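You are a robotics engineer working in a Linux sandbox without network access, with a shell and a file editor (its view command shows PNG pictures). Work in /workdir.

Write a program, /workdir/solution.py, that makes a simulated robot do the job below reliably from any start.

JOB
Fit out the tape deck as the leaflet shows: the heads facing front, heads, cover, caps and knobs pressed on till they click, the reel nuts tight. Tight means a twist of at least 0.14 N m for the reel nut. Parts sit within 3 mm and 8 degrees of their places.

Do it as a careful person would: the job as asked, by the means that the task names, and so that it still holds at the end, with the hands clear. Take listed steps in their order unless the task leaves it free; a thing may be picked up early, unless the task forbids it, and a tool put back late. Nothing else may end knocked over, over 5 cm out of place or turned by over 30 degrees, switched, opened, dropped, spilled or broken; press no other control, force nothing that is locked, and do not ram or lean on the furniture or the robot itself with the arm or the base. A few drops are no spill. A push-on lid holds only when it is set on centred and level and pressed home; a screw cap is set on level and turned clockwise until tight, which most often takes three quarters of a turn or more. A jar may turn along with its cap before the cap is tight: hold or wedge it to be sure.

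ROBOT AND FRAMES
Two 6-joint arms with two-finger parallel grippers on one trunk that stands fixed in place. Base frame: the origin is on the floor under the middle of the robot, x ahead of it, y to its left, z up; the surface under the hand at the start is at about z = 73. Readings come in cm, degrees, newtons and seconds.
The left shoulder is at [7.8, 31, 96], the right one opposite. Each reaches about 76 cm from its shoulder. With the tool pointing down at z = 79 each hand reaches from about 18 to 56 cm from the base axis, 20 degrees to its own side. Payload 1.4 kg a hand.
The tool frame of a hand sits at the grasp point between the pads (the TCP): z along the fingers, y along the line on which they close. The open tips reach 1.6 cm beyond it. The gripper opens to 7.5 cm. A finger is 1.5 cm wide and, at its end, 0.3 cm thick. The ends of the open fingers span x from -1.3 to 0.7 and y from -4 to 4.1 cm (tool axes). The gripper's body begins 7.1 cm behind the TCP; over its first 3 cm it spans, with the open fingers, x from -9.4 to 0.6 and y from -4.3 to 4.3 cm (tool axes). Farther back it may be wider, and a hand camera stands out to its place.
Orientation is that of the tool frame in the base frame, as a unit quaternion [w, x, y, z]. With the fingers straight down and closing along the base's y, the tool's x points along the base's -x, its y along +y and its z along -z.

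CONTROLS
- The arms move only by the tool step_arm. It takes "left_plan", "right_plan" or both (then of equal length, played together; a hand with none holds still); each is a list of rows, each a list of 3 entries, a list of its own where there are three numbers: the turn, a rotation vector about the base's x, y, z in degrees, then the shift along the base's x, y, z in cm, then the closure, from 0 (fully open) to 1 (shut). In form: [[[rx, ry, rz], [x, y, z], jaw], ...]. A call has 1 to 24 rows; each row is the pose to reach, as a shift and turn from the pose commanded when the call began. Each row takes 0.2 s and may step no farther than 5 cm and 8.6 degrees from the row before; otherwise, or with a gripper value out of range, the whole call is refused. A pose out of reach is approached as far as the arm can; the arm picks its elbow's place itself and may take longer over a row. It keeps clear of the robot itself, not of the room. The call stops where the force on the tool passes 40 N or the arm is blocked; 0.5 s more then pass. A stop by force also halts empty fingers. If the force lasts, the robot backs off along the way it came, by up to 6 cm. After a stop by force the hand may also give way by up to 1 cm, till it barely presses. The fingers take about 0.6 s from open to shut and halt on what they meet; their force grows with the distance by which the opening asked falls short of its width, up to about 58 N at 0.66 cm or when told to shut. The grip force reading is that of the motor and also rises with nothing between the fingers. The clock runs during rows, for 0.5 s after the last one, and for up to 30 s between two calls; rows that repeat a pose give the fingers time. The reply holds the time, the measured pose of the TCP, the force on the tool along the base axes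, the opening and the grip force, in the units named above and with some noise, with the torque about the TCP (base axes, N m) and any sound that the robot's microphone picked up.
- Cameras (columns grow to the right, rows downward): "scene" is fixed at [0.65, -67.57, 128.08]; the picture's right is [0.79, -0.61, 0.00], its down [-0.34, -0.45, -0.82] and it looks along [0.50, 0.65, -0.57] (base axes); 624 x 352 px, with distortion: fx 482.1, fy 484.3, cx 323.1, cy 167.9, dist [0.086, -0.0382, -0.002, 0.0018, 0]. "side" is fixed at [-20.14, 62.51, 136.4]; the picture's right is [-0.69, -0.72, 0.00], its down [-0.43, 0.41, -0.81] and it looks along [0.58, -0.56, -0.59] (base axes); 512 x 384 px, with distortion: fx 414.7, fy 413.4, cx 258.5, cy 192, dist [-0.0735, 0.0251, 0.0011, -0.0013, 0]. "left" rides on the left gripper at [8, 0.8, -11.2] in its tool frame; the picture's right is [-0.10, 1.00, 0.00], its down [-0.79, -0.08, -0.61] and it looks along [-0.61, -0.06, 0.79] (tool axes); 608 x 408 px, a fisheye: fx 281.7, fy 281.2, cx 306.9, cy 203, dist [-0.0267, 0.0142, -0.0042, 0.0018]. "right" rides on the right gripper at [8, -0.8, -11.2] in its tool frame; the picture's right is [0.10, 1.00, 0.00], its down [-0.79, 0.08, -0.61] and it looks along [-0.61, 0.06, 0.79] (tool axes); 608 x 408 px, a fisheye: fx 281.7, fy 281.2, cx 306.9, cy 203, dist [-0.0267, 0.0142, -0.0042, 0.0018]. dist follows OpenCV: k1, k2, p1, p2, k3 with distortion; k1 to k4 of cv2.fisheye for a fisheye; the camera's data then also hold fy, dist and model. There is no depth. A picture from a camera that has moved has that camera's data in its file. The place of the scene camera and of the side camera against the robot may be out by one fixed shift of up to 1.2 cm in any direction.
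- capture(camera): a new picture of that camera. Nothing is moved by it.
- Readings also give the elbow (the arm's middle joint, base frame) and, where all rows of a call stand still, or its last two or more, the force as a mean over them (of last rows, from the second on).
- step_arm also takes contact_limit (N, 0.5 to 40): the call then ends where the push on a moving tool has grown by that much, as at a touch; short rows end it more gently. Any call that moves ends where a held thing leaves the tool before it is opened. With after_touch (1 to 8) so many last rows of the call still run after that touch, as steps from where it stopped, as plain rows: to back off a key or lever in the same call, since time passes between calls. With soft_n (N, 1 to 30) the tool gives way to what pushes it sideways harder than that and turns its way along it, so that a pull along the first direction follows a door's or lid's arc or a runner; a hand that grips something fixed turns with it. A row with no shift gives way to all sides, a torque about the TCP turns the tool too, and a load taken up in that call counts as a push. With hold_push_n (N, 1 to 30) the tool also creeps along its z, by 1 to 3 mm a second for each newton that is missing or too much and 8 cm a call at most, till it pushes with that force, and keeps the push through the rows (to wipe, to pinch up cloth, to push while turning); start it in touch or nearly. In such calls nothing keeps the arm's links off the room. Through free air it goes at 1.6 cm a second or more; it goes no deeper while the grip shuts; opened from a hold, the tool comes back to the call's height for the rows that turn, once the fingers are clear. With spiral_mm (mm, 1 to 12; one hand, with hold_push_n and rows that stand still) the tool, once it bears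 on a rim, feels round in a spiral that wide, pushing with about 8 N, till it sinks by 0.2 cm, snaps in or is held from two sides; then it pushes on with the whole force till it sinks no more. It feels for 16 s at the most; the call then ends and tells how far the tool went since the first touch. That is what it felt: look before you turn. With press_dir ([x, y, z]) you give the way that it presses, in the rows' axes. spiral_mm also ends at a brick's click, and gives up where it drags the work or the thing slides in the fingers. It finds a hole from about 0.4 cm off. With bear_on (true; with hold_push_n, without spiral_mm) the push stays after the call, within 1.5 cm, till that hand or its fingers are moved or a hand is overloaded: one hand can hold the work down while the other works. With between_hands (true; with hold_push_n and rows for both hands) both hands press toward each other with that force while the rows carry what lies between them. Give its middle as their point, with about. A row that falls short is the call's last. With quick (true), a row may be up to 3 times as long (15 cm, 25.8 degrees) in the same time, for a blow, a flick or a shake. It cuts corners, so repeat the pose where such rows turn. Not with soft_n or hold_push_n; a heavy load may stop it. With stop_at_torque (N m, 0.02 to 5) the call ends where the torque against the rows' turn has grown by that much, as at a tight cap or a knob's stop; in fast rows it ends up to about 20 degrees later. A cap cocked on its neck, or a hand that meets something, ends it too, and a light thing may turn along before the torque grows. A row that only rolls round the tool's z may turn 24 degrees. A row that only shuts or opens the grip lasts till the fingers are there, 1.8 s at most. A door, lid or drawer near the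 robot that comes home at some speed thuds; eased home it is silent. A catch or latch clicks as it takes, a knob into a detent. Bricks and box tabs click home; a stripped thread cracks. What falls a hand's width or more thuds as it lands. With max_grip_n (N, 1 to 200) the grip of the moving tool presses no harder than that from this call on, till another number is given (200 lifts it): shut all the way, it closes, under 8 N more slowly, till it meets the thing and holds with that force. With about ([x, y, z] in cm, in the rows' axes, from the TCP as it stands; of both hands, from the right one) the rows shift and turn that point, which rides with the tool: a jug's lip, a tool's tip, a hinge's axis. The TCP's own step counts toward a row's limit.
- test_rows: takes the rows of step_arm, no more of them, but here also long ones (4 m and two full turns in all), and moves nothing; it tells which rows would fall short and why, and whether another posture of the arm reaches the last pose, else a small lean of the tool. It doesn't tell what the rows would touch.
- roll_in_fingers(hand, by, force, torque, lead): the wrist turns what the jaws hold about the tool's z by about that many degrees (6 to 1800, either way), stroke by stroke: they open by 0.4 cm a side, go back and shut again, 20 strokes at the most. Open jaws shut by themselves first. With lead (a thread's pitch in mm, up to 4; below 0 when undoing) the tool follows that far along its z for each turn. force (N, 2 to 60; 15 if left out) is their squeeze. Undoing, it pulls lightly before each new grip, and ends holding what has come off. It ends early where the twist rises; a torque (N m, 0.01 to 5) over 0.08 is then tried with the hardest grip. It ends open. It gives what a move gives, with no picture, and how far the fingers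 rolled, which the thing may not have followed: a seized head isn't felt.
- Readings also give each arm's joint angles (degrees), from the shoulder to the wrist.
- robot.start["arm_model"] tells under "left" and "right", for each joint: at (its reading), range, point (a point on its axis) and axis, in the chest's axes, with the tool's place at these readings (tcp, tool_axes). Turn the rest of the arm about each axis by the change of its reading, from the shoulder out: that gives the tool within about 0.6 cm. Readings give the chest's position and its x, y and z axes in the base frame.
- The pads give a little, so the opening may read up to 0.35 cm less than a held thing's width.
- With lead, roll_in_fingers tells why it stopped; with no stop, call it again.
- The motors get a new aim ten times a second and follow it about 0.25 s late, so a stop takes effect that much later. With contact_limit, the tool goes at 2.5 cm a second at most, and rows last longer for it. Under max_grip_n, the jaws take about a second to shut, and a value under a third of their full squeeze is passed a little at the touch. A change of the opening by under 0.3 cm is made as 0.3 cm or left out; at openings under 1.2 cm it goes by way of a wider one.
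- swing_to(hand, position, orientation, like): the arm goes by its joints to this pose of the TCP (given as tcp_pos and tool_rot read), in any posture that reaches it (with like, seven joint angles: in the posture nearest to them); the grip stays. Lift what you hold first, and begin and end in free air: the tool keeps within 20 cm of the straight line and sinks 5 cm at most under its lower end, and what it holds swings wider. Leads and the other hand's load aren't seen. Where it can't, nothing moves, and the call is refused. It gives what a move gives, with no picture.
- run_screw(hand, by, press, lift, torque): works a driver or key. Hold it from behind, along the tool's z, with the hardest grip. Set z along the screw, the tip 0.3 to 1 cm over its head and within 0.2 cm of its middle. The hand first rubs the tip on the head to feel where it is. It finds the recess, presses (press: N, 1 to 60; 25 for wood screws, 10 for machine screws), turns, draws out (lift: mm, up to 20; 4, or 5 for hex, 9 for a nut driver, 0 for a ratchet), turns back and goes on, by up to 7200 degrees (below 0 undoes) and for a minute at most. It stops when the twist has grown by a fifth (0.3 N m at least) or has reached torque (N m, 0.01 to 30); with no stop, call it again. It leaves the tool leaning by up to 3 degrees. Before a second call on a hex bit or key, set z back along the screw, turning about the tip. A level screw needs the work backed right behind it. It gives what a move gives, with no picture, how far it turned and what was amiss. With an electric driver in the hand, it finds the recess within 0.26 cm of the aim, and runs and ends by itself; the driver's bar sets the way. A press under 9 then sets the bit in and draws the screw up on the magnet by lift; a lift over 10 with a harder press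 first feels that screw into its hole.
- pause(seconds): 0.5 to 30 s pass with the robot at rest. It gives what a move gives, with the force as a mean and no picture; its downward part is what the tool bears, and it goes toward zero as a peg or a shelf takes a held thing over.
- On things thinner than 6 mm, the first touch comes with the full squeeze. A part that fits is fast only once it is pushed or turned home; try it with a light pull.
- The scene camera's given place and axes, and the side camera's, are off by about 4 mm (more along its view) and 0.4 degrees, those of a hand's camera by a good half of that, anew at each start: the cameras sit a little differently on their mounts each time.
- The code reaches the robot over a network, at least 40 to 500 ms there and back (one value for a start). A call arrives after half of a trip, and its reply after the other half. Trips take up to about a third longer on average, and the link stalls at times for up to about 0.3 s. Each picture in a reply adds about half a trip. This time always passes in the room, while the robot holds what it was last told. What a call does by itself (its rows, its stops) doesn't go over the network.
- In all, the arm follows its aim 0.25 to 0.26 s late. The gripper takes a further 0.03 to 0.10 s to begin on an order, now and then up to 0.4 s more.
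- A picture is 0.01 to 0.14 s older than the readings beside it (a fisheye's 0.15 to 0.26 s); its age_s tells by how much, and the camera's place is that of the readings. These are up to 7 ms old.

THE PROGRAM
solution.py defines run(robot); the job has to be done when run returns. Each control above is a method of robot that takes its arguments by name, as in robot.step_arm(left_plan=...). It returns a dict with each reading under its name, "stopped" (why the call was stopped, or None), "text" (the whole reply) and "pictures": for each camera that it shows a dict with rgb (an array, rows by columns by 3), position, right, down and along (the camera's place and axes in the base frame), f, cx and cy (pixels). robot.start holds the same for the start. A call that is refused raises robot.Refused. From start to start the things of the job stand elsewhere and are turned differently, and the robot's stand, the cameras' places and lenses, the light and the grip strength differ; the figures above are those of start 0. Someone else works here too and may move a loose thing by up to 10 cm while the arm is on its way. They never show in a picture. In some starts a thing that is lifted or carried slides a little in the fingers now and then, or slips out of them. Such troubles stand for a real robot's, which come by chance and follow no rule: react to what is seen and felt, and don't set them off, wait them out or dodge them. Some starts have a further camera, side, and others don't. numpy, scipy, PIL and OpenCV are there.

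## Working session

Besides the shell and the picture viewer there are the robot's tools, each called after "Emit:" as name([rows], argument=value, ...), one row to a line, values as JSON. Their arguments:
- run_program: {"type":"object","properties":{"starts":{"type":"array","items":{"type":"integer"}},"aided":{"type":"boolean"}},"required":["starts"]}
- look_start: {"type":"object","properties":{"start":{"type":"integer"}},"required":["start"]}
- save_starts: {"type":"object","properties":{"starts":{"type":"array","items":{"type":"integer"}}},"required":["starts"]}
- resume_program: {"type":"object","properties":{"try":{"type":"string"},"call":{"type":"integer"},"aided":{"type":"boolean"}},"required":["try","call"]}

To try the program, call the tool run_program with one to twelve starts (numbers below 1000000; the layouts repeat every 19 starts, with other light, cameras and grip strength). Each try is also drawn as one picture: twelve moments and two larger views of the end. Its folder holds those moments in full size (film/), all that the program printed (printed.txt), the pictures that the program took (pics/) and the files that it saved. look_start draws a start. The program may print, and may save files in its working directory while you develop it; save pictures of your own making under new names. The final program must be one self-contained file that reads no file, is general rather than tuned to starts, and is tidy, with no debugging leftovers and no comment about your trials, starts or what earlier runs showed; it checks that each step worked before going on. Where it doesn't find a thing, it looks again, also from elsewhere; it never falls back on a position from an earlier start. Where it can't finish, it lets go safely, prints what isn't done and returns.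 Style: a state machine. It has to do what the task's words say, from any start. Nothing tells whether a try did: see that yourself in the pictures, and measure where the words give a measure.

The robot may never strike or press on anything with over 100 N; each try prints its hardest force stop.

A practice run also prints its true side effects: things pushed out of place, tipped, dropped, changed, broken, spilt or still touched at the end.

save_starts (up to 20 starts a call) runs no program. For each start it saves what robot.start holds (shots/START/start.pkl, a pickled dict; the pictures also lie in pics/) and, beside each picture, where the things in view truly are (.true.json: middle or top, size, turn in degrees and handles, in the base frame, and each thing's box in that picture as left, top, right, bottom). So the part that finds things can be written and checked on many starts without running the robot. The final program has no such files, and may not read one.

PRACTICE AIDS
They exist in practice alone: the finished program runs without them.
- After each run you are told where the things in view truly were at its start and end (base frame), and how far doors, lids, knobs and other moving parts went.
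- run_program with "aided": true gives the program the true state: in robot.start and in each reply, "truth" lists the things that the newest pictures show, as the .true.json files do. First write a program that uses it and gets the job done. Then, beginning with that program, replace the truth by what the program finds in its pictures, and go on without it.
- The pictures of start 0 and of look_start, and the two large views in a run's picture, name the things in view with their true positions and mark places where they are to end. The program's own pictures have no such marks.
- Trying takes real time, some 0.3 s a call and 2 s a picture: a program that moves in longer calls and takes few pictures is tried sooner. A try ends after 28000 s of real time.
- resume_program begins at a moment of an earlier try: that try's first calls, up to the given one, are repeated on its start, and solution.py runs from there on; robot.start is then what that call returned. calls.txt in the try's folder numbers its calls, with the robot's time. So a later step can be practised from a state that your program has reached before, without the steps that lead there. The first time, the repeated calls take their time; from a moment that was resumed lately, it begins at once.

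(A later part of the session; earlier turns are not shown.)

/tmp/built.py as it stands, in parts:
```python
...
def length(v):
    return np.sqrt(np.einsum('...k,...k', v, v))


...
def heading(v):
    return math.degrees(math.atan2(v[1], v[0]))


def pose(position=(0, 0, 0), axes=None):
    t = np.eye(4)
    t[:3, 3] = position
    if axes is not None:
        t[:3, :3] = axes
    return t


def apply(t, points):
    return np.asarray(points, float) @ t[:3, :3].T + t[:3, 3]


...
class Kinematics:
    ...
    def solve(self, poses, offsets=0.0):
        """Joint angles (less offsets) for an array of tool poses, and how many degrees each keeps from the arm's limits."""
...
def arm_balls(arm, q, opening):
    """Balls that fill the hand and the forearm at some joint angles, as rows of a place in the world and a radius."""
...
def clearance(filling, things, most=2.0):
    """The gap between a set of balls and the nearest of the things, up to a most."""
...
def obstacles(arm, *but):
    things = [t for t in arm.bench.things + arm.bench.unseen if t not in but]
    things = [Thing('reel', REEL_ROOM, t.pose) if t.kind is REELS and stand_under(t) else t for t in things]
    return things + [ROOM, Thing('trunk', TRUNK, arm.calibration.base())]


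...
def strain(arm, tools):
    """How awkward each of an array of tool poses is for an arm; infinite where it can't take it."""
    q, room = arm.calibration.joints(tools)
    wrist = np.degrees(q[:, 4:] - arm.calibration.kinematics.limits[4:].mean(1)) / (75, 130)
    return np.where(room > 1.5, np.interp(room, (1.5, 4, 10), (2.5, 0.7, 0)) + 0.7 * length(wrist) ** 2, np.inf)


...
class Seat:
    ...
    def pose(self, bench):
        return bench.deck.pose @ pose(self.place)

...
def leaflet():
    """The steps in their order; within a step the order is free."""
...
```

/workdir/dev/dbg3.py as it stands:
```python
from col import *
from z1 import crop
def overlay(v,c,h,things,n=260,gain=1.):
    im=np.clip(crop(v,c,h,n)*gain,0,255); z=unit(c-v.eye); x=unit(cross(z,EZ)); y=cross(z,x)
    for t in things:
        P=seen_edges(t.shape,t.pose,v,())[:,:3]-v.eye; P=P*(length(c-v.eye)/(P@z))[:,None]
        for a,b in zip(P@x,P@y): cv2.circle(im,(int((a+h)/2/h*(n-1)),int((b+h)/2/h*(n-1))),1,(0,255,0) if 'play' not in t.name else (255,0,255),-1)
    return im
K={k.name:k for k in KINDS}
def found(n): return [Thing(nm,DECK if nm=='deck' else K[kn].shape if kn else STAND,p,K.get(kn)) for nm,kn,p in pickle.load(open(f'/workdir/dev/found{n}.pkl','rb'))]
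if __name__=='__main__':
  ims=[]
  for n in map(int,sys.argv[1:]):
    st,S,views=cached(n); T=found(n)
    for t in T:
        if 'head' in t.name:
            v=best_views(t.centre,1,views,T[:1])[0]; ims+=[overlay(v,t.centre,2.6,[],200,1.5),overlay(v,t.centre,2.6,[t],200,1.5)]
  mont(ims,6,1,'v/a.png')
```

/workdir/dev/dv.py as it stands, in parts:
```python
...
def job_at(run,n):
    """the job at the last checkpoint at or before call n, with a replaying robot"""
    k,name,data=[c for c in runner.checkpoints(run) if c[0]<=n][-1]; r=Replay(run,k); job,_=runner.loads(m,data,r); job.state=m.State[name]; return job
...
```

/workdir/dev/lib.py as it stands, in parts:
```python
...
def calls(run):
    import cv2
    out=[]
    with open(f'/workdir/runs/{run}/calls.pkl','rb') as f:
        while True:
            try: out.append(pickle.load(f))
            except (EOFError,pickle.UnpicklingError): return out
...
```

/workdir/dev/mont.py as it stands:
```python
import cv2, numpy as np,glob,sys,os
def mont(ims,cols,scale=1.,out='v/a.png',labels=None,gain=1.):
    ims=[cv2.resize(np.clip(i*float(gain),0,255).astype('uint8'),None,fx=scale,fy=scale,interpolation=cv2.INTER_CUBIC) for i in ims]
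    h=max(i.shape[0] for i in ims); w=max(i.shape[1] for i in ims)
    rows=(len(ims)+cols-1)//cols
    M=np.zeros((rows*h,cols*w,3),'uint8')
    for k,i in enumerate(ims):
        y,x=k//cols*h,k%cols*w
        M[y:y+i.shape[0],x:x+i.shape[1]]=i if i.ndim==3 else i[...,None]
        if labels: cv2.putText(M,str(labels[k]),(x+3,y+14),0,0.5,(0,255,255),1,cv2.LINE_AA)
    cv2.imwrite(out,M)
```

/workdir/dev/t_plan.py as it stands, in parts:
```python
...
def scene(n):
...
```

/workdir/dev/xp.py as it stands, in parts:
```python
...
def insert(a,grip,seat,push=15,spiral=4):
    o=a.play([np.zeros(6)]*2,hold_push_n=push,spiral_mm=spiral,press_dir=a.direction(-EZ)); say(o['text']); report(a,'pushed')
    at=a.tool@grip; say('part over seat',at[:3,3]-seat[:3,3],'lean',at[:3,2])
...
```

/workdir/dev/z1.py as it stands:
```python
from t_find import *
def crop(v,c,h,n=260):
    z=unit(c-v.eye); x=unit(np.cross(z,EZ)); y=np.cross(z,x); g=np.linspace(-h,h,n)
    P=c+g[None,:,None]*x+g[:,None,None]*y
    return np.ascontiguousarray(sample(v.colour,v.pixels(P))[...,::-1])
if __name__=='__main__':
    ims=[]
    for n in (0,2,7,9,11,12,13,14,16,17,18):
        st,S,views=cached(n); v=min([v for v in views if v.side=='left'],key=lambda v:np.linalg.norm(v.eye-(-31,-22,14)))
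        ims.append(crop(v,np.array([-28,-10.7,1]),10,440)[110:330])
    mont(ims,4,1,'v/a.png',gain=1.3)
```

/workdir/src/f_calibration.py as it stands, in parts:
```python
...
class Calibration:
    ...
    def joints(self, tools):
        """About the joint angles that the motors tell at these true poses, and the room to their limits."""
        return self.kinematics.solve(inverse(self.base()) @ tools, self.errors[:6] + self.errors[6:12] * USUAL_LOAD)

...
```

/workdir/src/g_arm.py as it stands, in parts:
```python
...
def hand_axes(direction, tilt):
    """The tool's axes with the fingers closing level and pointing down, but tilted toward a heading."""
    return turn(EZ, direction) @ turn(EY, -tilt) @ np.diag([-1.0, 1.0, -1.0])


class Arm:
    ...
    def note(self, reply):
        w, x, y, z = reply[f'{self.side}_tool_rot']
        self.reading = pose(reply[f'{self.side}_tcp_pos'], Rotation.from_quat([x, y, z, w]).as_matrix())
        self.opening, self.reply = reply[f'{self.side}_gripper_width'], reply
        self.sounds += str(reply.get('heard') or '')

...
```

```bash
cd /workdir; for r in runs/020_*; do echo $r; grep -a "turned" $r/log.txt | cut -c1-170 | awk 'NR<=3 || NR%7==0' | head -6; done; cat dev/t_plan.py | head -60; cat dev/blind.py
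```

```text
runs/020_start2014
 538    turned 181.70 181.70 2.90 [-.08 -.05 .11] [-1.4 -1.1 -.71] [.03 .06 -.07] None 
 542    turned 181.70 181.70 2.90 [-.15 .08 .06] [2.8 8.9 -.18] [-.03 .10 -.08] None 
 546    turned 181.70 181.70 2.88 [.10 -.05 .07] [-1.3 -3.0 -1.4] [.04 .05 -.06] None 
 562    turned 181.70 181.70 2.75 [.02 -.03 .09] [2.3 7.1 .40] [.02 .09 -.09] None 
 593    turned 15.80 63.20 2.71 [-.03 .02 -.09] [.84 6.1 2.6] [-.07 .18 -.03] stopped in row 8 (left hand): the torque grew by the amount asked; the commanded pose is now
 632    turned 142.20 142.20 2.73 [-.01 -.05 .09] [8.8 -5.6 -.19] [-.09 .19 -.04] None 
runs/020_start2016
 492    turned 181.70 181.70 2.73 [.13 -.08 .07] [2.1 5.7 .14] [.14 .05 -.24] None 
 496    turned 181.70 181.70 2.75 [.07 .02 .10] [3.8 6.0 2.3] [.06 .12 -.16] None 
 500    turned 181.70 181.70 2.75 [-.24 .04 .03] [3.2 7.8 .39] [.05 .14 -.13] None 
 516    turned 181.70 181.70 2.75 [-.25 .07 .03] [3.1 9.4 .23] [.05 .10 -.15] None 
 546    turned 0.00 63.20 2.78 [.01 .04 .02] [1.2 6.9 2.1] [.15 .10 .06] stopped in row 4 (left hand): the torque grew by the amount asked; the commanded pose is now the 
 582    turned 142.20 142.20 2.73 [.07 .01 .07] [7.6 -7.1 -.78] [-.08 .23 -.31] None 
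runs/020_start2019
 502    turned 126.40 126.40 2.94 [-.04 .08 .05] [-1.4 -6.8 8.3] [.92 1.1 1.9] None 
 504    turned 126.40 126.40 0.00 [.04 -.06 -.06] [-2.0 -11.1 -1.5] [.34 .18 .37] None 
runs/020_start2021
 600    turned 94.80 94.80 2.86 [-.10 .02 .12] [1.4 -1.5 -.22] [.07 .19 -.17] None 
 602    turned 94.80 94.80 2.89 [-.09 -.04 .10] [.95 -4.0 -.86] [.13 .20 .04] None 
 604    turned 94.80 94.80 2.91 [-.17 .10 .11] [4.9 10.1 .16] [.10 .23 -.19] None 
 612    turned 94.80 94.80 2.83 [-.02 -.01 .12] [-.40 -7.7 -.22] [.03 .18 -.21] None 
 632    turned 94.80 94.80 2.73 [-.07 -.04 .14] [-.52 -8.9 .27] [.09 .16 -.16] None 
 646    turned 94.80 94.80 2.73 [-.04 -.07 .12] [-.73 -9.7 -.94] [.13 .19 -.04] None 
runs/020_start2022
 356 !! TROUBLE Trouble('the knob has turned in the fingers')
runs/020_start2023
 171 !! TROUBLE Trouble('the capstan sleeve has turned in the fingers')
 555    turned 94.80 94.80 2.74 [-.15 .14 .07] [4.3 13.3 -.56] [-.30 -.35 -.73] None 
 557    turned 94.80 94.80 2.74 [-.18 -.00 .03] [2.0 -7.4 -5.5] [-.50 -.82 -1.8] None 
 565    turned 94.80 94.80 2.71 [-.17 .03 .13] [2.0 -.87 -1.8] [-.37 -.77 -1.5] None 
 579    turned 94.80 94.80 2.71 [-.15 .02 .09] [2.6 -5.0 -3.7] [-.39 -.77 -1.4] None 
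 601    turned 94.80 94.80 2.71 [-.18 .04 .07] [2.2 -.51 .68] [-.35 -.27 -.87] None 
runs/020_start2025
 486    turned 181.70 181.70 2.89 [-.23 -.02 .09] [2.1 9.0 .80] [.11 .05 .13] None 
 490    turned 181.70 181.70 2.86 [-.13 .08 .10] [-.49 -1.9 -.22] [-.06 .08 .09] None 
 494    turned 181.70 181.70 2.82 [-.13 .12 .10] [.51 -1.2 -.62] [-.03 .07 .05] None 
 510    turned 181.70 181.70 2.75 [-.29 -.01 .11] [1.8 10.9 .13] [.04 .05 .01] None 
 559    turned 110.60 110.60 2.92 [-.14 -.01 .08] [-4.3 2.8 1.7] [-.15 -.04 -.07] None 
 573    turned 110.60 110.60 2.75 [-.04 -.07 .05] [1.0 .71 -1.3] [-.15 -.10 -.39] None 
runs/020_start2026
runs/020_start2029
runs/020_start2030
 526    turned 110.60 110.60 2.93 [.01 -.08 .09] [-.48 -10.0 .56] [.03 .11 -.24] None 
 528    turned 110.60 110.60 2.73 [.05 -.04 .11] [-.27 -8.9 -.52] [.10 .11 -.07] None 
 530    turned 110.60 110.60 2.93 [.05 -.06 .08] [.32 -9.9 -.04] [.05 .11 -.32] None 
 538    turned 110.60 110.60 2.88 [-.11 -.05 .10] [-.26 -8.2 -.11] [.12 .11 -.02] None 
 558    turned 110.60 110.60 2.93 [-.04 .23 .09] [1.8 5.0 .77] [-.11 .12 -.20] None 
 572    turned 0.00 63.20 2.73 [.15 -.02 -.12] [-3.2 -4.9 -.76] [-.05 .11 .10] stopped in row 4 (left hand): the torque grew by the amount asked; the commanded pose is no
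runs/020_start2031
 571    turned 79.00 79.00 2.92 [-.07 .03 .13] [.64 -9.0 .12] [-.06 .16 -.30] None 
 573    turned 79.00 79.00 2.73 [-.21 -.10 .04] [2.1 -1.2 -1.1] [-.02 .16 -.21] None 
 575    turned 79.00 79.00 2.86 [-.11 -.01 .13] [1.3 -7.1 -.44] [-.04 .17 -.18] None 
 583    turned 79.00 79.00 2.86 [-.02 -.05 .10] [.45 -10.4 -.01] [-.06 .17 -.28] None 
 597    turned 79.00 79.00 2.86 [-.09 .05 .12] [1.1 5.5 2.1] [-.09 .13 .02] None 
 617    turned 79.00 79.00 2.75 [.00 -.06 .14] [-.85 -9.2 .12] [-.04 .13 -.37] None 
runs/020_start2032
 309 !! TROUBLE Trouble('the cap has turned in the fingers')
 588    turned 181.70 181.70 2.88 [.03 .04 .06] [-.36 -8.4 .74] [.01 .12 -.26] None 
 592    turned 181.70 181.70 2.89 [.09 .06 .09] [-2.2 -8.4 -.06] [-.04 .10 -.50] None 
 608    turned 181.70 181.70 2.75 [.02 .02 .07] [.99 1.9 .64] [-.02 .17 -.28] None 
 639    turned 0.00 63.20 2.74 [.06 -.03 -.12] [-1.9 -7.8 .05] [-.01 .03 -.08] stopped in row 4 (left hand): the torque grew by the amount asked; the commanded pose is no
 676    turned 110.60 110.60 2.73 [-.12 -.05 .11] [8.1 -4.2 -.10] [-.20 -.19 -.21] None 
from dbg3 import *

SV=pickle.load(open('/workdir/dev/surveys.pkl','rb'))
class FakeRobot:
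    def __init__(s,st): s.start=st
def scene(n):
    S=SV[n]; st=pickle.load(open(glob.glob(f'/workdir/runs/00[67]_start{n}/log.pkl')[0],'rb'))[0]
    bench=Bench(); T=found(n); bench.deck=T[0]; bench.parts=T[1:]
    for t in truth(n,S['deck']):
        if t['name']=='guide roller':
            g=min([p for p in bench.parts if p.kind is GUIDE_ROLLERS],key=lambda p:length(p.centre-t['world']))
            if length(g.centre-t['world'])>1:
                g=min([p for p in bench.parts if p.kind is GUIDE_ROLLERS and all(length(p.centre-u['world'])>1 for u in truth(n,S['deck']))],key=lambda p:0)
                g.pose=resting(GUIDE_ROLLER,EX if t['tilt']>80 else -EZ,t['world'],TABLE_Z,t.get('yaw',0))
    bench.parts+=[stand_under(p) for p in bench.parts if p.kind and stand_under(p) and not any(length(q.centre-stand_under(p).centre)<.5 for q in bench.parts)]
    for side in ('left','right'):
        a=Arm(FakeRobot(st),side,bench); c=a.calibration; c.stand=S['base'][side]; c.errors=S['errors'][side].copy(); c.errors[12:]=0; c.mount=S['mount'][side]; bench.arms.append(a)
        a.reading=pose((27,a.hand_side*38,97),hand_axes(0,0))
    return bench
def desc(stop):
    t=stop.tool; return 'h%.0f t%.0f c%.1f'%(heading(-t[:3,0]) if abs(t[2,1])<.5 else heading(t[:3,2]),np.degrees(np.arctan2(-t[2,0],-t[2,2])) if abs(t[2,1])<.5 else np.degrees(np.arcsin(-t[2,2])),stop.cost)
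def test(n,steps=range(9),verbose=False):
    bench=scene(n); out=[]; T0=time.time()
    for k,step in enumerate(leaflet()):
        step=sorted(step,key=lambda s:min(p.pose[2,2] for p in bench.parts if p.kind is s.kind)>.9) if k==0 else step
        for seat in step:
            c=[p for p in bench.parts if p.kind is seat.kind and not hasattr(p,'done')]
            part=min(c,key=lambda p:p.centre[0]) if seat.kind is REELS or seat.place[0]<0 else max(c,key=lambda p:p.centre[0])
            if k in steps:
                t0=time.time(); N=[]; plan.__globals__['note']=lambda *a:N.append(a); legs=plan(bench,part,site_of(part),seat.site(bench),[]); cost=N[-1][2]
                if verbose or cost>5.5:
                    out.append('  %s %s T%.0f: %.1f %.1fs '%(seat.name,part.centre[:2].round(0),angle_between(part.pose[:3,2],EZ),cost,time.time()-t0)+' | '.join('%s w%.2f %s > %s %s'%(l.arm.side[0],l.grasp.width,desc(l.start),desc(l.end),l.end.pose[:2,3].round(0) if not l.end.site.seat else '') for l in legs or []))
            part.pose=seat.pose(bench); part.done=True
    print(n,'%.0fs'%(time.time()-T0),*['\n'+o for o in out],flush=True)
if __name__=='__main__':
    for n in sys.argv[2:]: test(int(n),eval(sys.argv[1]),len(sys.argv)==3)
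"""the whole job's motion logic on the fake robot, with the truth in place of pictures: blind.py seed layouts..."""
from fake import *
import runner,types,copy,traceback
def go(n,seed,steps=None,hook=None):
    os.makedirs(f'/workdir/runs/blind{n}',exist_ok=True); os.chdir(f'/workdir/runs/blind{n}'); log=open('log.txt','w'); notes=[]
    def note(*a):
        s=' '.join(map(runner.fmt,a))
        if 'TOUCH' in s and job.state.name in ('PRESS',): return
        notes.append(s); print(s,file=log,flush=True)
    G=Job.run.__globals__; G['note']=note
    Fake.pic=lambda s,side:s.st['pictures'][side]
    f=Fake(n,note); rng=np.random.default_rng(seed*100+n)
    for a in f.b.arms: a.calibration.errors[:6]=rng.normal(0,1,6)*np.radians([1,1,1,1.5,1.2,3])*(seed>0)
    job=Job(f); b=job.bench; b.deck=copy.copy(f.b.deck); twin={}
    for a,t in zip(b.arms,f.b.arms): a.calibration=copy.deepcopy(t.calibration)
    def ident(self,views):
        if not twin:
            for p in f.b.parts: q=copy.copy(p); twin[q]=p; b.parts.append(q)
            job.full_reel=min(job.loose(REELS),key=lambda p:p.centre[0])
        for q,p in twin.items():
            if q not in b.parts: q.pose=p.pose; b.parts.append(q)
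        b.unseen=[]
    Job.identify=lambda s,v:v and ident(s,v); Job.face=lambda *a:None; Job.confirm=lambda s,v:True; Job.fit_grip=lambda s,*a:None; Job.sight_held=lambda s,resting=False:None
    Arm.picture=lambda s:types.SimpleNamespace(tool=s.tool,placed=True,eye=apply(s.tool,s.calibration.mount[:3,3])); Arm.look=lambda s,*a,**k:s.picture()
    def h(s,most):
        place=s.seat.pose(b)[:3,3]
        if not STEEP<slant_of(s.arm,s.arm.tool,place+s.part.shape.high[2]*EZ)<FLAT: s.view_of(place,18+s.part.shape.radius,(),40)
        pass; s.part.pose=twin[s.part].pose; return s.part.pose[2,3]-s.seat.pose(b)[2,3]
    Job.height_over_seat=h
    for a in b.arms: a.move(a.calibration.base()@pose((27,38*a.hand_side,97),hand_axes(0,0))); a.parked=True
    job.state=State.FIND; t0=time.time()
    if steps:
        ident(job,1); keep=steps(job.steps)
        for st in job.steps[:job.steps.index(keep[0])]:
            for x in st:
                q=min(job.loose(x.kind),key=lambda p:length(p.centre-x.pose(b)[:3,3])); q.pose=twin[q].pose=x.pose(b); job.seated.append(q)
        job.steps=keep
    if hook: hook(job,G)
    print(n,end=' ',flush=True)
    try: job.run()
    except Exception: traceback.print_exc(file=sys.stdout)
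    print('   robot %.0f real %.0f'%(f.t,time.time()-t0),*['\n   '+s[:170] for s in notes if 'TROUBLE' in s or 'TOUCH' in s and 'reel nut' not in s or 'watcher False' in s or 'out of reach' in s or s.startswith('plan') and (float(s.split('(')[0].split()[-1])>6.5)][:14],flush=True)
if __name__=='__main__':
    for n in sys.argv[3:]: go(int(n),int(sys.argv[2]),eval('lambda s:'+sys.argv[1]) if sys.argv[1]!='s' else None)
```

```bash
cd /workdir; cat dev/calls.py; cat dev/dv.py; cat src/f_calibration.py | sed -n 1,110p; cat src/c_kinematics.py
```

```text
import sys; sys.path.insert(0,'/workdir/dev')
import lib,numpy as np
c=lib.calls(sys.argv[1])
for n in range(int(sys.argv[2]),int(sys.argv[3])):
    name,kw,r=c[n][:3]
    if name=='capture': print(n,'capture',kw); continue
    side='left' if 'left_plan' in kw else 'right'; p=kw[side+'_plan']
    print(n,side[0],len(p),np.round(p[-1][0],0),np.round(p[-1][1],1),round(p[-1][2],2),{k:v for k,v in kw.items() if 'plan' not in k},r[side+'_tcp_pos'],r[side+'_joint angles'],r[side+'_ft_force'],r[side+'_gripper_width'],r['stopped'],r.get('heard'),r['time'])
    if len(sys.argv)>4: print('    ',r['text'].split('\n')[0][:300])
"""helpers to look into a recorded run"""
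import sys; sys.path.insert(0,'/workdir/dev')
import runner,lib,cv2,numpy as np
from mont import mont
m=runner.module(lambda *a:print(*map(runner.fmt,a))); globals().update({k:v for k,v in vars(m).items() if not k.startswith('__')})
class Replay:
    class Refused(Exception): pass
    def __init__(s,run,n): s.c=lib.calls(run); s.n=n; s.start=lib.unpack(s.c[0][2])
    def __getattr__(s,name):
        def call(**kw):
            s.n+=1; assert s.c[s.n][0]==name,(s.n,name,s.c[s.n][0]); return lib.unpack(s.c[s.n][2])
        return call
def job_at(run,n):
    """the job at the last checkpoint at or before call n, with a replaying robot"""
    k,name,data=[c for c in runner.checkpoints(run) if c[0]<=n][-1]; r=Replay(run,k); job,_=runner.loads(m,data,r); job.state=m.State[name]; return job
def view_at(run,n,job=None):
    """job, arm and the (model-placed) view of capture n"""
    job=job or job_at(run,n-1); r=job.robot; o=r.c[n][2]; side=r.c[n][1]['camera']
    for a in job.bench.arms:
        last=[c[2] for c in r.c[:n] if f'{a.side}_plan' in c[1]]
        if last: a.note(last[-1])
    arm=[a for a in job.bench.arms if a.side==side][0]; r.n=n-1
    return job,arm,arm.picture()
def img(v): return v.colour[...,::-1].clip(0,255).astype('u1').copy()
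def dots(im,px,col,k=2):
    for x,y in px:
        if np.isfinite(x) and abs(x)<2000 and abs(y)<2000: cv2.circle(im,(int(round((x+.5)*k-.5)),int(round((y+.5)*k-.5))),1,col,-1)
def big(v,k=2,gain=1.): return cv2.resize((img(v)*float(gain)).clip(0,255).astype('u1'),None,fx=k,fy=k,interpolation=cv2.INTER_CUBIC)
def crop(v,c,h,n=260,things=(),gain=1.):
    z=unit(c-v.eye); x=unit(cross(z,EZ)); y=cross(z,x); g=np.linspace(-h,h,n)
    im=(sample(v.colour,v.pixels(c+g[None,:,None]*x+g[:,None,None]*y))[...,::-1]*gain).clip(0,255).astype('u1').copy()
    for t in things:
        P=seen_edges(t.shape,t.pose,v,())[:,:3]-v.eye; P=P*(length(c-v.eye)/(P@z))[:,None]
        for a,b in zip(P@x,P@y): cv2.circle(im,(int((a+h)/2/h*(n-1)),int((b+h)/2/h*(n-1))),1,(0,255,0),-1)
    return im
class Halt(Exception): pass
def upto(run,n):
    """replays the job up to just before call n"""
    job=job_at(run,n-1); r=job.robot; real=Replay.__getattr__
    def ga(s,name):
        f=real(s,name)
        def g(**kw):
            if s.n==n-1: raise Halt
            return f(**kw)
        return g
    Replay.__getattr__=ga; nt=m.note; m.note=lambda *a:None
    try:
        while True: job.state=getattr(job,job.state.value)()
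    except Halt: pass
    Replay.__getattr__=real; m.note=nt; return job


# ---------------------------------------------------------------------------------------------- calibration

DEGREE = math.radians(1)
USUAL_LOAD = np.array([0, 10, 5, 1, 0, 0])  # N m on the joints
LEVERS = np.array([1, 1, 1, 20, 20, 20])  # make a camera's shifts and spins comparable


def cross_matrix(v):
    return cross(np.eye(3), v)


class Calibration:
    """Where hand and camera truly are in the world, learnt from pictures of the mat and the deck.

    The errors are the joints' offsets, their give under the arm's weight, and a shift and spin of the arm's foot.
    """

    USUAL = np.r_[np.zeros(6), np.array([0, 0.05, 0.2, 0.3, 0.9, 0]) * DEGREE, np.zeros(6)]
    DOUBT = np.r_[np.array([1.5, 1.5, 1.5, 2, 1.5, 4, 0.01, 0.06, 0.15, 0.3, 0.6, 0.01]) * DEGREE,
                  2, 2, 0.8, DEGREE, DEGREE, 4 * DEGREE]
    SCATTER = np.diag(np.repeat([0.05, 0.1 * DEGREE], 3) ** 2)  # what the errors don't explain of a camera's pose

    def __init__(self, kinematics, mount):
        self.kinematics, self.mount = kinematics, mount
        self.restart(np.eye(4))

    def restart(self, stand):
        """Forgets all, and takes a rough pose of the base frame in the world."""
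        self.stand, self.errors, self.covariance = stand, self.USUAL.copy(), np.diag(self.DOUBT ** 2)
        self.sightings, self.last = [], None

    def base(self):
        return moved(self.stand, self.errors[12:15], self.errors[15:], apply(self.stand, self.kinematics.points[0]))

    def frames(self, q, load=USUAL_LOAD):
        """The tool's pose and the joints' axes in the world."""
        base = self.base()
        tool, points, axes = self.kinematics.forward(q + self.errors[:6] + self.errors[6:12] * load)
        return base @ tool, apply(base, points), axes @ base[:3, :3].T

    def model(self, q, load):
        """The tool's pose, and how the camera's changes with the errors."""
        tool, points, axes = self.frames(q, load)
        eye = apply(tool, self.mount[:3, 3])
        joints = np.vstack([cross(axes, eye - points).T, axes.T])
        foot = np.block([[np.eye(3), cross_matrix(points[0] - eye)], [np.zeros((3, 3)), np.eye(3)]])
        return tool, np.hstack([joints, joints * load, foot])

    def load(self, q):
        return self.kinematics.gravity(*self.kinematics.forward(q))

    def remainder(self, tool):
        """What the last picture showed beyond the model, as far as it still holds at this pose."""
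        if self.last is None:
            return np.zeros(6)
        change = difference(tool, self.last[0])
        return self.last[1] * math.exp(-np.sum(change[:3] ** 2) / 15 ** 2 - np.sum(change[3:] ** 2) / (30 * DEGREE) ** 2)

    def tool(self, reading):
        """The tool's true pose for a pose that the motors tell."""
        q = self.kinematics.solve(reading)[0][0]
        tool = self.model(q, self.load(q))[0]
        return moved(tool, *np.split(self.remainder(tool), 2))

    def joints(self, tools):
        """About the joint angles that the motors tell at these true poses, and the room to their limits."""
        return self.kinematics.solve(inverse(self.base()) @ tools, self.errors[:6] + self.errors[6:12] * USUAL_LOAD)

    def reading(self, tool):
        """The pose that the motors tell when the tool is truly at this one."""
        wanted = moved(tool, *np.split(-self.remainder(tool), 2))
        reading = inverse(self.base()) @ wanted
        for _ in range(3):
            q = self.kinematics.solve(reading)[0][0]
            exact = self.base() @ self.kinematics.forward(q + self.errors[:6] + self.errors[6:12] * self.load(q))[0]
            reading = self.kinematics.forward(q)[0] @ inverse(exact) @ wanted
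        return reading

    def doubt(self, reading):
        """The covariance of the camera's pose."""
        q = self.kinematics.solve(reading)[0][0]
        jacobian = self.model(q, self.load(q))[1]
        return jacobian @ self.covariance @ jacobian.T + self.SCATTER

    def learn(self, reading, camera, information):
        q = self.kinematics.solve(reading)[0][0]
        weight = information @ np.linalg.inv(np.eye(6) + self.SCATTER @ information)
        self.sightings = self.sightings[:8] + self.sightings[8:][-40:] + [(q, self.load(q), camera, weight)]
        for _ in range(3 if len(self.sightings) < 8 else 1):
            total, pull = np.diag(self.DOUBT ** -2), (self.USUAL - self.errors) / self.DOUBT ** 2
            for angles, load, seen, weight in self.sightings:
                tool, jacobian = self.model(angles, load)
                miss = difference(seen, tool @ self.mount)
                trust = 1.0 if len(self.sightings) < 8 else min(1.0, 30 / (miss @ weight @ miss + 1e-9))
                total, pull = total + trust * jacobian.T @ weight @ jacobian, pull + trust * jacobian.T @ weight @ miss
            self.covariance = np.linalg.inv(total)
            self.errors = self.errors + self.covariance @ pull
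        self.correct(reading, camera)

    def correct(self, reading, camera):
        """Notes what the model misses of a camera pose that a picture showed."""
        q = self.kinematics.solve(reading)[0][0]
        tool = self.model(q, self.load(q))[0]
        self.last = tool, difference(camera @ inverse(self.mount), tool)


def fit_mount(view, mount, opening):
    """The camera's pose in the tool's frame, from where the open fingers show, and the share of their edges found."""


# ---------------------------------------------------------------------------------------------- kinematics

JOINTS = [0, 1, 3, 4, 5, 6]  # the readings hold a seventh, fixed joint
LINK_MASSES = np.array([1.2, 1.0, 0.4, 0.35, 0.8])  # kg; rough, they only shape the sag


def turns(axis, angles):
    """Rotation matrices about one axis, for an array of angles in radians."""
    return Rotation.from_rotvec(np.outer(angles, axis)).as_matrix()


def signed_angles(a, b, axis):
    """The angles (radians) about an axis that take the directions a to b."""
    return np.arctan2(cross(a, b) @ axis, np.sum(a * b, axis=-1) - (a @ axis) * (b @ axis))


class Kinematics:
    """The arm as its motors know it. Joint angles are in radians."""

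    def __init__(self, model, chest):
        self.rest = np.radians(np.array(model['at'])[JOINTS])
        self.limits = np.radians(np.array(model['range'])[JOINTS])
        self.points = apply(chest, np.array(model['point'])[JOINTS])
        self.axes = unit(np.array(model['axis'])[JOINTS] @ chest[:3, :3].T)
        self.tool = chest @ pose(model['tcp'], square_axes(model['tool_axes']))
        self.wrist = self.points[5] + self.axes[5] * ((self.points[4] - self.points[5]) @ self.axes[5])

    def forward(self, q):
        """The tool's pose, and a point on and the direction of each joint's axis."""
        t, points, axes = np.eye(4), [], []
        for point, axis, angle in zip(self.points, self.axes, q - self.rest):
            points.append(apply(t, point))
            axes.append(t[:3, :3] @ axis)
            r = rotation(axis * angle)
            t = t @ pose(point - r @ point, r)
        return t @ self.tool, np.array(points), np.array(axes)

    def solve(self, poses, offsets=0.0):
        """Joint angles (less offsets) for an array of tool poses, and how many degrees each keeps from the arm's limits."""
        poses = np.reshape(poses, (-1, 4, 4))
        (up, pitch, _, _, yaw, roll), (base, shoulder, elbow, forearm_end, _, _) = self.axes, self.points
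        change = poses[:, :3, :3] @ self.tool[:3, :3].T
        wrist = poses[:, :3, 3] + change @ (self.wrist - self.tool[:3, 3])
        q1 = signed_angles(self.wrist - base, wrist - base, up)
        back = turns(up, -q1)
        wrist, change = base + np.einsum('nij,nj->ni', back, wrist - base), back @ change
        pointing = change @ roll
        q5 = (np.arcsin(np.clip(pointing @ pitch, -1, 1)) - np.arcsin(roll @ pitch)) * np.sign(cross(yaw, roll) @ pitch)
        yawed = turns(yaw, q5)
        lean = signed_angles(yawed @ roll, pointing, pitch)
        leaned = turns(pitch, lean)
        q6 = signed_angles(yaw, np.einsum('nji,nj->ni', leaned @ yawed, change @ yaw), roll)
        span = wrist - leaned @ (self.wrist - forearm_end) - shoulder
        upper, fore = elbow - shoulder, forearm_end - elbow
        bend = (np.sum(span ** 2, axis=1) - upper @ upper - fore @ fore) / (2 * length(upper) * length(fore))
        bend_at_rest = signed_angles(upper, fore, pitch)
        q3 = np.sign(bend_at_rest) * np.arccos(np.clip(bend, -1, 1)) - bend_at_rest
        q2 = signed_angles(upper + turns(pitch, q3) @ fore, span, pitch)
        q = self.rest + np.c_[q1, q2, q3, lean - q2 - q3, q5, q6] - offsets
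        q[:, 3:] = (q[:, 3:] - self.limits[3:].mean(1) + np.pi) % (2 * np.pi) - np.pi + self.limits[3:].mean(1)
        room = np.degrees(np.minimum(q - self.limits[:, 0], self.limits[:, 1] - q))
        room[:, 2] = (room[:, 2] - 26) / 3 - 100 * np.maximum(bend - 1, 0)  # in a straight arm, friction reads as a great force
        return q, room.min(1)

    def gravity(self, tool, points, axes):
        """The torque (N m) of the arm's weight about each joint."""
        centres = np.array([points[1:3].mean(0), points[2:4].mean(0), points[3:5].mean(0), points[5],
                            apply(tool, (-3.5, 0, -10))])
        moments = cross(centres[None] - points[:, None], -EZ) * LINK_MASSES[:, None] * 0.0981
        return np.einsum('jkc,jc,jk->j', moments, axes, np.triu(np.ones((6, 6)))[:, 1:])
```

```bash
cd /workdir; grep -a -n "turned\|TIGHTEN\|height" runs/020_start2023/log.txt | sed -n '/TIGHTEN/,$p' | cut -c1-150 | head -50
```

```text
665: 550 == TIGHTEN left reel nut t 963.90
667: 555    turned 94.80 94.80 2.74 [-.15 .14 .07] [4.3 13.3 -.56] [-.30 -.35 -.73] None 
668: 557    turned 94.80 94.80 2.74 [-.18 -.00 .03] [2.0 -7.4 -5.5] [-.50 -.82 -1.8] None 
669: 559    turned 94.80 94.80 2.74 [-.27 .13 .08] [4.4 6.7 -.09] [-.44 -.73 -1.5] None 
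670: 561    turned 94.80 94.80 2.71 [.04 .16 .08] [3.6 5.7 .60] [-.00 .11 -.23] None 
671: 563    turned 94.80 94.80 2.71 [-.11 .02 .06] [.80 -10.7 -2.4] [-.33 -.51 -1.0] None 
672: 565    turned 94.80 94.80 2.71 [-.17 .03 .13] [2.0 -.87 -1.8] [-.37 -.77 -1.5] None 
673: 567    turned 94.80 94.80 2.74 [-.24 .18 .11] [4.6 7.8 -.47] [-.40 -.66 -1.4] None 
674: 569    turned 94.80 94.80 2.71 [-.12 .03 .10] [1.5 -3.4 -4.7] [-.42 -.78 -1.6] None 
675: 571    turned 94.80 94.80 2.71 [-.34 .13 .05] [7.1 14.2 -1.3] [-.43 -.73 -1.4] None 
676: 573    turned 94.80 94.80 2.71 [-.21 .12 .09] [4.1 5.2 .49] [-.42 -.81 -1.6] None 
677: 575    turned 94.80 94.80 2.71 [-.23 .08 .08] [4.2 3.0 .05] [-.32 -.62 -1.2] None 
678: 577    turned 94.80 94.80 2.71 [-.11 .02 .12] [.49 -9.3 -2.5] [-.44 -.81 -1.5] None 
679: 579    turned 94.80 94.80 2.71 [-.15 .02 .09] [2.6 -5.0 -3.7] [-.39 -.77 -1.4] None 
683: 583    height [-.00 .00 .40] [-.29 .12 -.00] 1.32
684: 583 == TIGHTEN left reel nut t 1076.20
686: 589    turned 94.80 94.80 2.74 [-.30 .18 .05] [4.6 9.8 .27] [-.54 -.52 -1.4] None 
687: 591    turned 94.80 94.80 2.74 [-.20 .12 .08] [6.5 13.5 .94] [-.20 -.12 -.54] None 
688: 593    turned 94.80 94.80 2.74 [-.24 .09 .08] [2.6 1.0 -.19] [-.43 -.60 -1.4] None 
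689: 595    turned 94.80 94.80 2.74 [-.34 .17 .07] [4.4 6.2 .21] [-.46 -.61 -1.5] None 
690: 597    turned 94.80 94.80 2.74 [-.25 .05 .09] [1.8 -2.1 -.44] [-.46 -.59 -1.2] None 
691: 599    turned 94.80 94.80 2.74 [-.23 .10 .10] [2.6 -6.3 -2.2] [-.29 -.21 -.98] None 
692: 601    turned 94.80 94.80 2.71 [-.18 .04 .07] [2.2 -.51 .68] [-.35 -.27 -.87] None 
693: 603    turned 94.80 94.80 2.74 [-.24 .22 .11] [6.2 14.4 -.34] [-.30 -.32 -.94] None 
694: 605    turned 94.80 94.80 2.74 [-.17 .07 .09] [1.6 -2.2 .05] [-.33 -.26 -.93] None 
695: 607    turned 94.80 94.80 2.71 [-.22 -.01 .11] [3.1 .00 -.11] [-.40 -.62 -1.4] None 
696: 609    turned 94.80 94.80 2.74 [-.10 .16 .31] [2.4 4.6 1.7] [-.16 .25 -.19] None 
697: 611    turned 7.90 94.80 2.77 [-.01 .09 -.01] [-7.8 -6.3 -4.8] [-.02 .25 .03] stopped in row 4 (left hand): the torque grew by the amount asked; 
698: 613    turned 7.90 63.20 2.71 [.06 -.02 -.05] [-7.6 -8.3 -3.0] [-.13 .49 .53] stopped in row 5 (left hand): the torque grew by the amount asked; 
702: 617    height [-.01 .00 .02] [-.47 .14 -.00] 1.31
726: 636    height [.01 .00 .76] [-.06 -.18 -.00] 1.12
727: 636 == TIGHTEN right reel nut t 1214.70
729: 639    turned 126.40 126.40 2.74 [-.15 .02 .08] [6.1 -7.7 -1.6] [-.33 -.10 -.30] None 
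730: 641    turned 126.40 126.40 2.74 [-.15 .04 .07] [5.1 -6.9 -1.4] [-.28 -.12 -.29] None 
731: 643    turned 126.40 126.40 2.74 [-.13 .03 .07] [4.7 -7.0 -.43] [-.29 -.09 -.32] None 
732: 645    turned 126.40 126.40 2.71 [.08 -.02 .10] [4.8 -8.0 -.75] [-.15 .02 -.13] None 
733: 647    turned 126.40 126.40 2.74 [-.10 -.04 .08] [5.4 -7.9 -1.7] [-.25 -.06 -.26] None 
734: 649    turned 126.40 126.40 2.74 [-.19 -.02 .05] [1.7 1.8 -.87] [-.32 -.12 -.28] None 
735: 651    turned 126.40 126.40 2.74 [-.10 .02 .06] [4.7 -7.8 .06] [-.21 -.04 -.12] None 
736: 653    turned 126.40 126.40 2.74 [-.08 .09 .08] [5.6 -7.3 -.04] [-.20 .02 -.08] None 
737: 655    turned 126.40 126.40 2.74 [.07 -.00 .09] [4.4 -8.1 -1.6] [-.21 -.02 -.20] None 
738: 657    turned 126.40 126.40 2.74 [-.15 -.01 .08] [3.6 -4.5 -.98] [-.25 .01 -.13] None 
742: 661    height [.01 .00 .30] [.26 -.35 -.00] 1.25
743: 661 == TIGHTEN right reel nut t 1316.80
745: 665    turned 126.40 126.40 2.71 [-.13 -.03 .10] [5.2 -7.5 -.74] [-.29 -.08 -.19] None 
746: 667    turned 126.40 126.40 2.74 [-.09 -.00 .09] [4.8 -7.5 -1.4] [-.38 -.11 -.34] None 
747: 669    turned 126.40 126.40 2.74 [-.24 .08 .08] [.10 1.5 -.87] [-.36 -.10 -.21] None 
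748: 671    turned 126.40 126.40 2.71 [-.12 -.08 .10] [5.7 -6.7 -1.1] [-.23 -.02 -.16] None 
749: 673    turned 126.40 126.40 2.71 [-.00 -.06 .07] [4.7 -5.7 -.31] [-.23 -.00 -.10] None 
750: 675    turned 126.40 126.40 2.74 [.02 .03 .28] [6.6 -8.6 -.16] [-.41 -.13 -.31] None 
```

```bash
cd /workdir; python dev/calls.py 020_start2023 552 564 t 2>&1 | cut -c1-420; python - <<'E'
import sys; sys.path.insert(0,'/workdir/dev')
from dv import *
run='020_start2023'
c=lib.calls(run)
job=job_at(run,551); a=job.bench.arms[0]; K=a.calibration.kinematics
for n in (555,556,557,558,559,561):
    r=c[n][2]; a.note(r); q=K.solve(a.reading)[0][0]
    print(n,np.degrees(q).round(1),r['left_joint angles'],apply(a.tool,TIP).round(2),apply(a.reading,TIP).round(2))
E
```

```text
552 l 3 [0. 1. 1.] [ 0.   0.1 -2.9] 0.41 {} [59.28, 1.85, 84.0] [35.5, 67.5, 0.0, 38.8, 44.4, 128.8, 44.3] [-3.8, 4.0, 1.0] 4.52 None None 969.1
     time: 969.1
553 l 1 [-0. -1. -0.] [ 0.1 -0.1  0.2] 0.41 {} [59.34, 1.77, 84.0] [35.6, 67.4, 0.0, 39.2, 43.9, 128.9, 44.4] [-1.9, 1.7, -0.5] 4.52 None None 970.1
     time: 970.1
554 l 1 [-0. -0. -0.] [ 0.  -0.   0.2] 0.41 {} [59.4, 1.78, 84.03] [35.5, 66.2, 0.0, 41.6, 41.9, 128.9, 44.4] [5.1, -4.0, -0.5] 4.52 None None 971.1
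     time: 971.1
555 l 13 [ -7.   2. -95.] [0.2 0.5 0. ] 1.0 {'max_grip_n': 20, 'stop_at_torque': 0.25} [59.2, 2.54, 83.58] [19.2, 67.8, 0.0, 39.4, 44.2, 50.2, -41.2] [13.3, -4.3, -0.8] 2.74 None None 975.7
     time: 975.7
556 l 13 [ 7. -2. 95.] [-0.2 -0.5 -0.1] 0.41 {} [59.62, 1.62, 84.6] [35.4, 65.8, 0.0, 41.4, 41.5, 128.4, 44.1] [2.8, -0.9, 1.5] 4.42 None None 979.3
     time: 979.3
557 l 13 [ -7.   2. -95.] [0.2 0.5 0. ] 1.0 {'max_grip_n': 20, 'stop_at_torque': 0.25} [58.73, 2.72, 82.51] [19.5, 68.7, 0.0, 39.3, 45.2, 51.0, -41.5] [-7.5, -2.0, -5.4] 2.74 None None 983.5
     time: 983.5
558 l 13 [ 7. -2. 95.] [-0.2 -0.5 -0.1] 0.41 {} [59.64, 1.59, 84.65] [35.4, 65.8, 0.0, 41.2, 41.6, 128.4, 43.9] [-0.6, 0.3, 1.5] 4.42 None None 987.2
     time: 987.2
559 l 13 [ -7.   2. -95.] [0.2 0.5 0. ] 1.0 {'max_grip_n': 20, 'stop_at_torque': 0.25} [58.82, 2.66, 82.76] [19.4, 68.1, 0.0, 40.0, 44.5, 51.0, -41.2] [6.7, -4.4, -0.2] 2.74 None None 991.4
     time: 991.4
560 l 13 [ 7. -2. 95.] [-0.2 -0.5 -0.1] 0.41 {} [59.55, 1.63, 84.32] [35.4, 66.3, 0.0, 40.9, 42.0, 128.5, 44.3] [-7.7, 6.3, 0.6] 4.42 None None 995.2
     time: 995.2
561 l 13 [ -7.   2. -95.] [0.2 0.5 0. ] 1.0 {'max_grip_n': 20, 'stop_at_torque': 0.25} [59.66, 2.25, 83.93] [19.3, 67.6, 0.0, 39.5, 42.6, 50.1, -41.0] [5.7, -3.6, 0.5] 2.71 None None 999.9
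     time: 999.9
562 l 13 [ 7. -2. 95.] [-0.2 -0.5 -0.1] 0.41 {} [59.58, 1.66, 84.56] [35.5, 66.1, 0.0, 40.8, 42.1, 128.8, 44.2] [-2.6, 2.6, 2.5] 4.42 None None 1003.6
     time: 1003.6
563 l 13 [ -7.   2. -95.] [0.2 0.5 0. ] 1.0 {'max_grip_n': 20, 'stop_at_torque': 0.25} [59.04, 2.56, 83.17] [19.4, 68.1, 0.0, 39.3, 44.5, 50.7, -41.3] [-10.7, -0.8, -2.2] 2.71 None None 1008.0
     time: 1008.0
555 [ 19.2  67.8  39.2  44.3  50.2 -41.2] [19.2, 67.8, 0.0, 39.4, 44.2, 50.2, -41.2] [-8.38  4.79  9.28] [59.38  1.52 82.49]
556 [ 35.4  65.6  41.7  41.3 128.3  44. ] [35.4, 65.8, 0.0, 41.4, 41.5, 128.4, 44.1] [-8.39  5.62 10.46] [60.59  2.   83.52]
557 [ 19.4  68.5  39.5  45.1  51.1 -41.5] [19.5, 68.7, 0.0, 39.3, 45.2, 51.0, -41.5] [-8.59  4.32  8.14] [58.89  1.72 81.4 ]
558 [ 35.4  65.7  41.4  41.5 128.3  43.9] [35.4, 65.8, 0.0, 41.2, 41.6, 128.4, 43.9] [-8.36  5.64 10.51] [60.61  1.97 83.57]
559 [ 19.4  68.3  39.6  44.8  50.9 -41.2] [19.4, 68.1, 0.0, 40.0, 44.5, 51.0, -41.2] [-8.52  4.41  8.41] [58.98  1.65 81.65]
561 [ 19.3  67.7  39.3  42.8  50.1 -41. ] [19.3, 67.6, 0.0, 39.5, 42.6, 50.1, -41.0] [-8.08  5.25  9.68] [59.86  1.21 82.86]
```

```bash
cd /workdir/dev; cat dbg3.py | head -20; cat > t_arcs.py <<'E'
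from t_plan import *
def test(n):
    bench=scene(n)
    for step in leaflet():
        for seat in step:
            c=[p for p in bench.parts if p.kind is seat.kind and not hasattr(p,'done')]
            part=c[0]; part.pose=seat.pose(bench); part.done=True; seat.part=part
    for seat in step:
        axis=seat.pose(bench)[:3,3]
        for arm in bench.arms:
            things=obstacles(arm,seat.part); directions=heading(axis-arm.foot)-STROKE_STEP*np.arange(-20,21); out=[]
            for tilt in range(0,61,10):
                tools=np.array([pose(axis+1.1*EZ,hand_axes(d,tilt))@pose(-np.array(BITES[tilt>20][0])) for d in directions])
                costs=np.maximum(strain(arm,tools),strain(arm,pose(2*EZ)@tools)); Q=arm.calibration.joints(tools)[0]
                fine=np.array([cost<2.0 and clearance(arm_balls(arm,q,NUT_OPENING),things)>0.2 for cost,q in zip(costs,Q)])
                L=[max([len(list(r)) for ok,r in itertools.groupby(fine&(np.degrees(Q[:,2])>j)) if ok],default=0) for j in (0,45,52,60)]
                if L[0]: out.append('t%d:%s'%(tilt,'/'.join(map(str,L))))
            if out: print(n,seat.name[:5],arm.side[0],'%.0f'%length((axis-arm.foot)[:2]),*out)
for n in sys.argv[1:]: test(int(n))
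E
python t_arcs.py 0 1 3 4 5 8 10 11 12 15 17 2>&1 | tail -50
```

```text
from col import *
from z1 import crop
def overlay(v,c,h,things,n=260,gain=1.):
    im=np.clip(crop(v,c,h,n)*gain,0,255); z=unit(c-v.eye); x=unit(cross(z,EZ)); y=cross(z,x)
    for t in things:
        P=seen_edges(t.shape,t.pose,v,())[:,:3]-v.eye; P=P*(length(c-v.eye)/(P@z))[:,None]
        for a,b in zip(P@x,P@y): cv2.circle(im,(int((a+h)/2/h*(n-1)),int((b+h)/2/h*(n-1))),1,(0,255,0) if 'play' not in t.name else (255,0,255),-1)
    return im
K={k.name:k for k in KINDS}
def found(n): return [Thing(nm,DECK if nm=='deck' else K[kn].shape if kn else STAND,p,K.get(kn)) for nm,kn,p in pickle.load(open(f'/workdir/dev/found{n}.pkl','rb'))]
if __name__=='__main__':
  ims=[]
  for n in map(int,sys.argv[1:]):
    st,S,views=cached(n); T=found(n)
    for t in T:
        if 'head' in t.name:
            v=best_views(t.centre,1,views,T[:1])[0]; ims+=[overlay(v,t.centre,2.6,[],200,1.5),overlay(v,t.centre,2.6,[t],200,1.5)]
  mont(ims,6,1,'v/a.png')
0 left  l 46 t0:30/13/10/7 t10:30/30/30/30 t20:28/28/28/28 t30:25/25/25/25 t40:25/25/25/23 t50:23/23/23/23 t60:9/9/9/9
0 left  r 63 t40:5/1/0/0 t50:10/10/9/7 t60:1/1/1/1
0 right l 54 t20:13/9/1/0 t30:17/17/15/13 t40:19/19/17/15 t50:15/15/14/14 t60:9/9/9/8
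0 right r 52 t0:1/0/0/0 t20:17/15/11/0 t30:19/19/17/15 t40:19/19/19/17 t50:19/19/19/17 t60:18/18/18/18
1 left  l 50 t0:5/4/3/0 t10:29/29/0/0 t20:25/23/19/15 t30:23/23/21/19 t40:23/21/21/19 t50:21/21/21/19 t60:9/9/9/8
1 left  r 66 t50:7/7/5/0 t60:1/1/1/1
1 right l 57 t30:11/9/7/0 t40:15/15/13/11 t50:14/14/13/13 t60:8/8/8/7
1 right r 55 t30:13/13/11/7 t40:17/17/15/13 t50:17/17/17/15 t60:17/16/16/16
3 left  l 60 t40:11/11/9/7 t50:15/15/13/11 t60:7/7/7/6
3 left  r 62 t40:9/7/5/0 t50:13/11/11/9 t60:1/1/1/1
3 right l 69 t60:2/2/1/0
3 right r 55 t30:13/13/11/7 t40:17/17/15/13 t50:17/17/17/15 t60:15/14/14/14
4 left  l 56 t30:13/13/11/7 t40:17/15/15/13 t50:17/17/17/15 t60:6/6/6/6
4 left  r 70 t60:1/1/0/0
4 right l 62 t40:7/7/3/0 t50:13/11/11/9 t60:8/7/7/7
4 right r 60 t40:11/9/9/5 t50:13/13/13/11 t60:15/15/15/13
5 left  l 57 t30:10/9/5/0 t40:15/13/13/11 t50:17/15/15/13 t60:8/8/8/7
5 left  r 64 t50:9/9/7/5 t60:1/1/1/1
5 right l 66 t50:7/5/3/0 t60:5/5/4/3
5 right r 57 t30:11/11/9/1 t40:15/15/13/11 t50:17/17/15/15 t60:15/15/15/14
8 left  l 30 t0:31/31/31/31 t10:29/29/29/29 t20:28/28/28/28 t30:27/27/27/27 t40:6/6/6/6 t50:4/4/4/4 t60:2/2/2/2
8 left  r 48 t0:8/7/5/3 t10:29/29/29/0 t20:27/27/25/21 t30:23/23/23/21 t40:15/15/15/14 t50:13/13/13/13 t60:3/3/3/3
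8 right l 45 t0:13/13/13/10 t10:29/29/29/29 t20:29/29/29/29 t30:27/27/27/27 t40:23/23/23/23 t50:12/12/12/12 t60:9/9/9/9
8 right r 59 t30:3/0/0/0 t40:13/11/11/7 t50:12/12/11/11 t60:6/6/6/6
10 left  l 53 t20:13/11/5/0 t30:17/17/15/13 t40:19/19/17/15 t50:19/19/19/17 t60:9/9/9/8
10 left  r 59 t30:1/0/0/0 t40:13/11/9/7 t50:13/13/12/11 t60:1/1/1/1
10 right l 62 t40:7/5/0/0 t50:10/10/10/9 t60:6/5/5/4
10 right r 51 t0:4/3/1/0 t20:21/21/17/13 t30:21/21/19/17 t40:21/21/19/19 t50:21/21/19/19 t60:17/17/16/16
11 left  l 48 t0:7/6/5/3 t10:29/29/29/0 t20:27/27/23/19 t30:25/25/23/21 t40:23/23/21/21 t50:23/23/21/21 t60:8/8/8/7
11 right l 54 t20:9/5/0/0 t30:17/15/13/11 t40:17/17/17/15 t50:16/16/15/15 t60:10/10/9/9
11 right r 58 t30:7/5/0/0 t40:13/13/11/9 t50:15/15/15/13 t60:17/17/15/15
12 left  l 53 t20:13/11/3/0 t30:17/17/15/13 t40:19/19/17/15 t50:12/12/12/12 t60:1/1/1/1
12 left  r 48 t0:9/8/6/4 t10:29/29/29/0 t20:27/27/27/21 t30:25/25/23/21 t40:22/22/22/21 t50:12/12/12/12 t60:10/10/10/10
12 right l 41 t0:31/31/31/31 t10:29/29/29/29 t20:29/29/29/29 t30:27/27/27/27 t40:14/14/14/14 t50:12/12/12/12 t60:5/5/5/5
12 right r 35 t0:31/31/31/31 t10:29/29/29/29 t20:28/28/28/28 t30:27/27/27/27 t40:13/13/13/13 t50:7/7/7/7 t60:4/4/4/4
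15 left  l 53 t20:13/11/5/0 t30:17/17/15/13 t40:19/19/17/15 t50:19/19/19/17 t60:7/7/7/6
15 right l 58 t30:7/5/0/0 t40:13/13/11/9 t50:14/14/14/13 t60:9/9/8/8
15 right r 62 t40:7/5/1/0 t50:13/11/11/9 t60:15/13/13/11
17 left  l 62 t40:9/7/5/0 t50:13/11/11/9 t60:6/6/5/5
17 right l 69 t60:5/4/3/2
17 right r 63 t40:5/0/0/0 t50:11/10/9/7 t60:13/13/11/11
```

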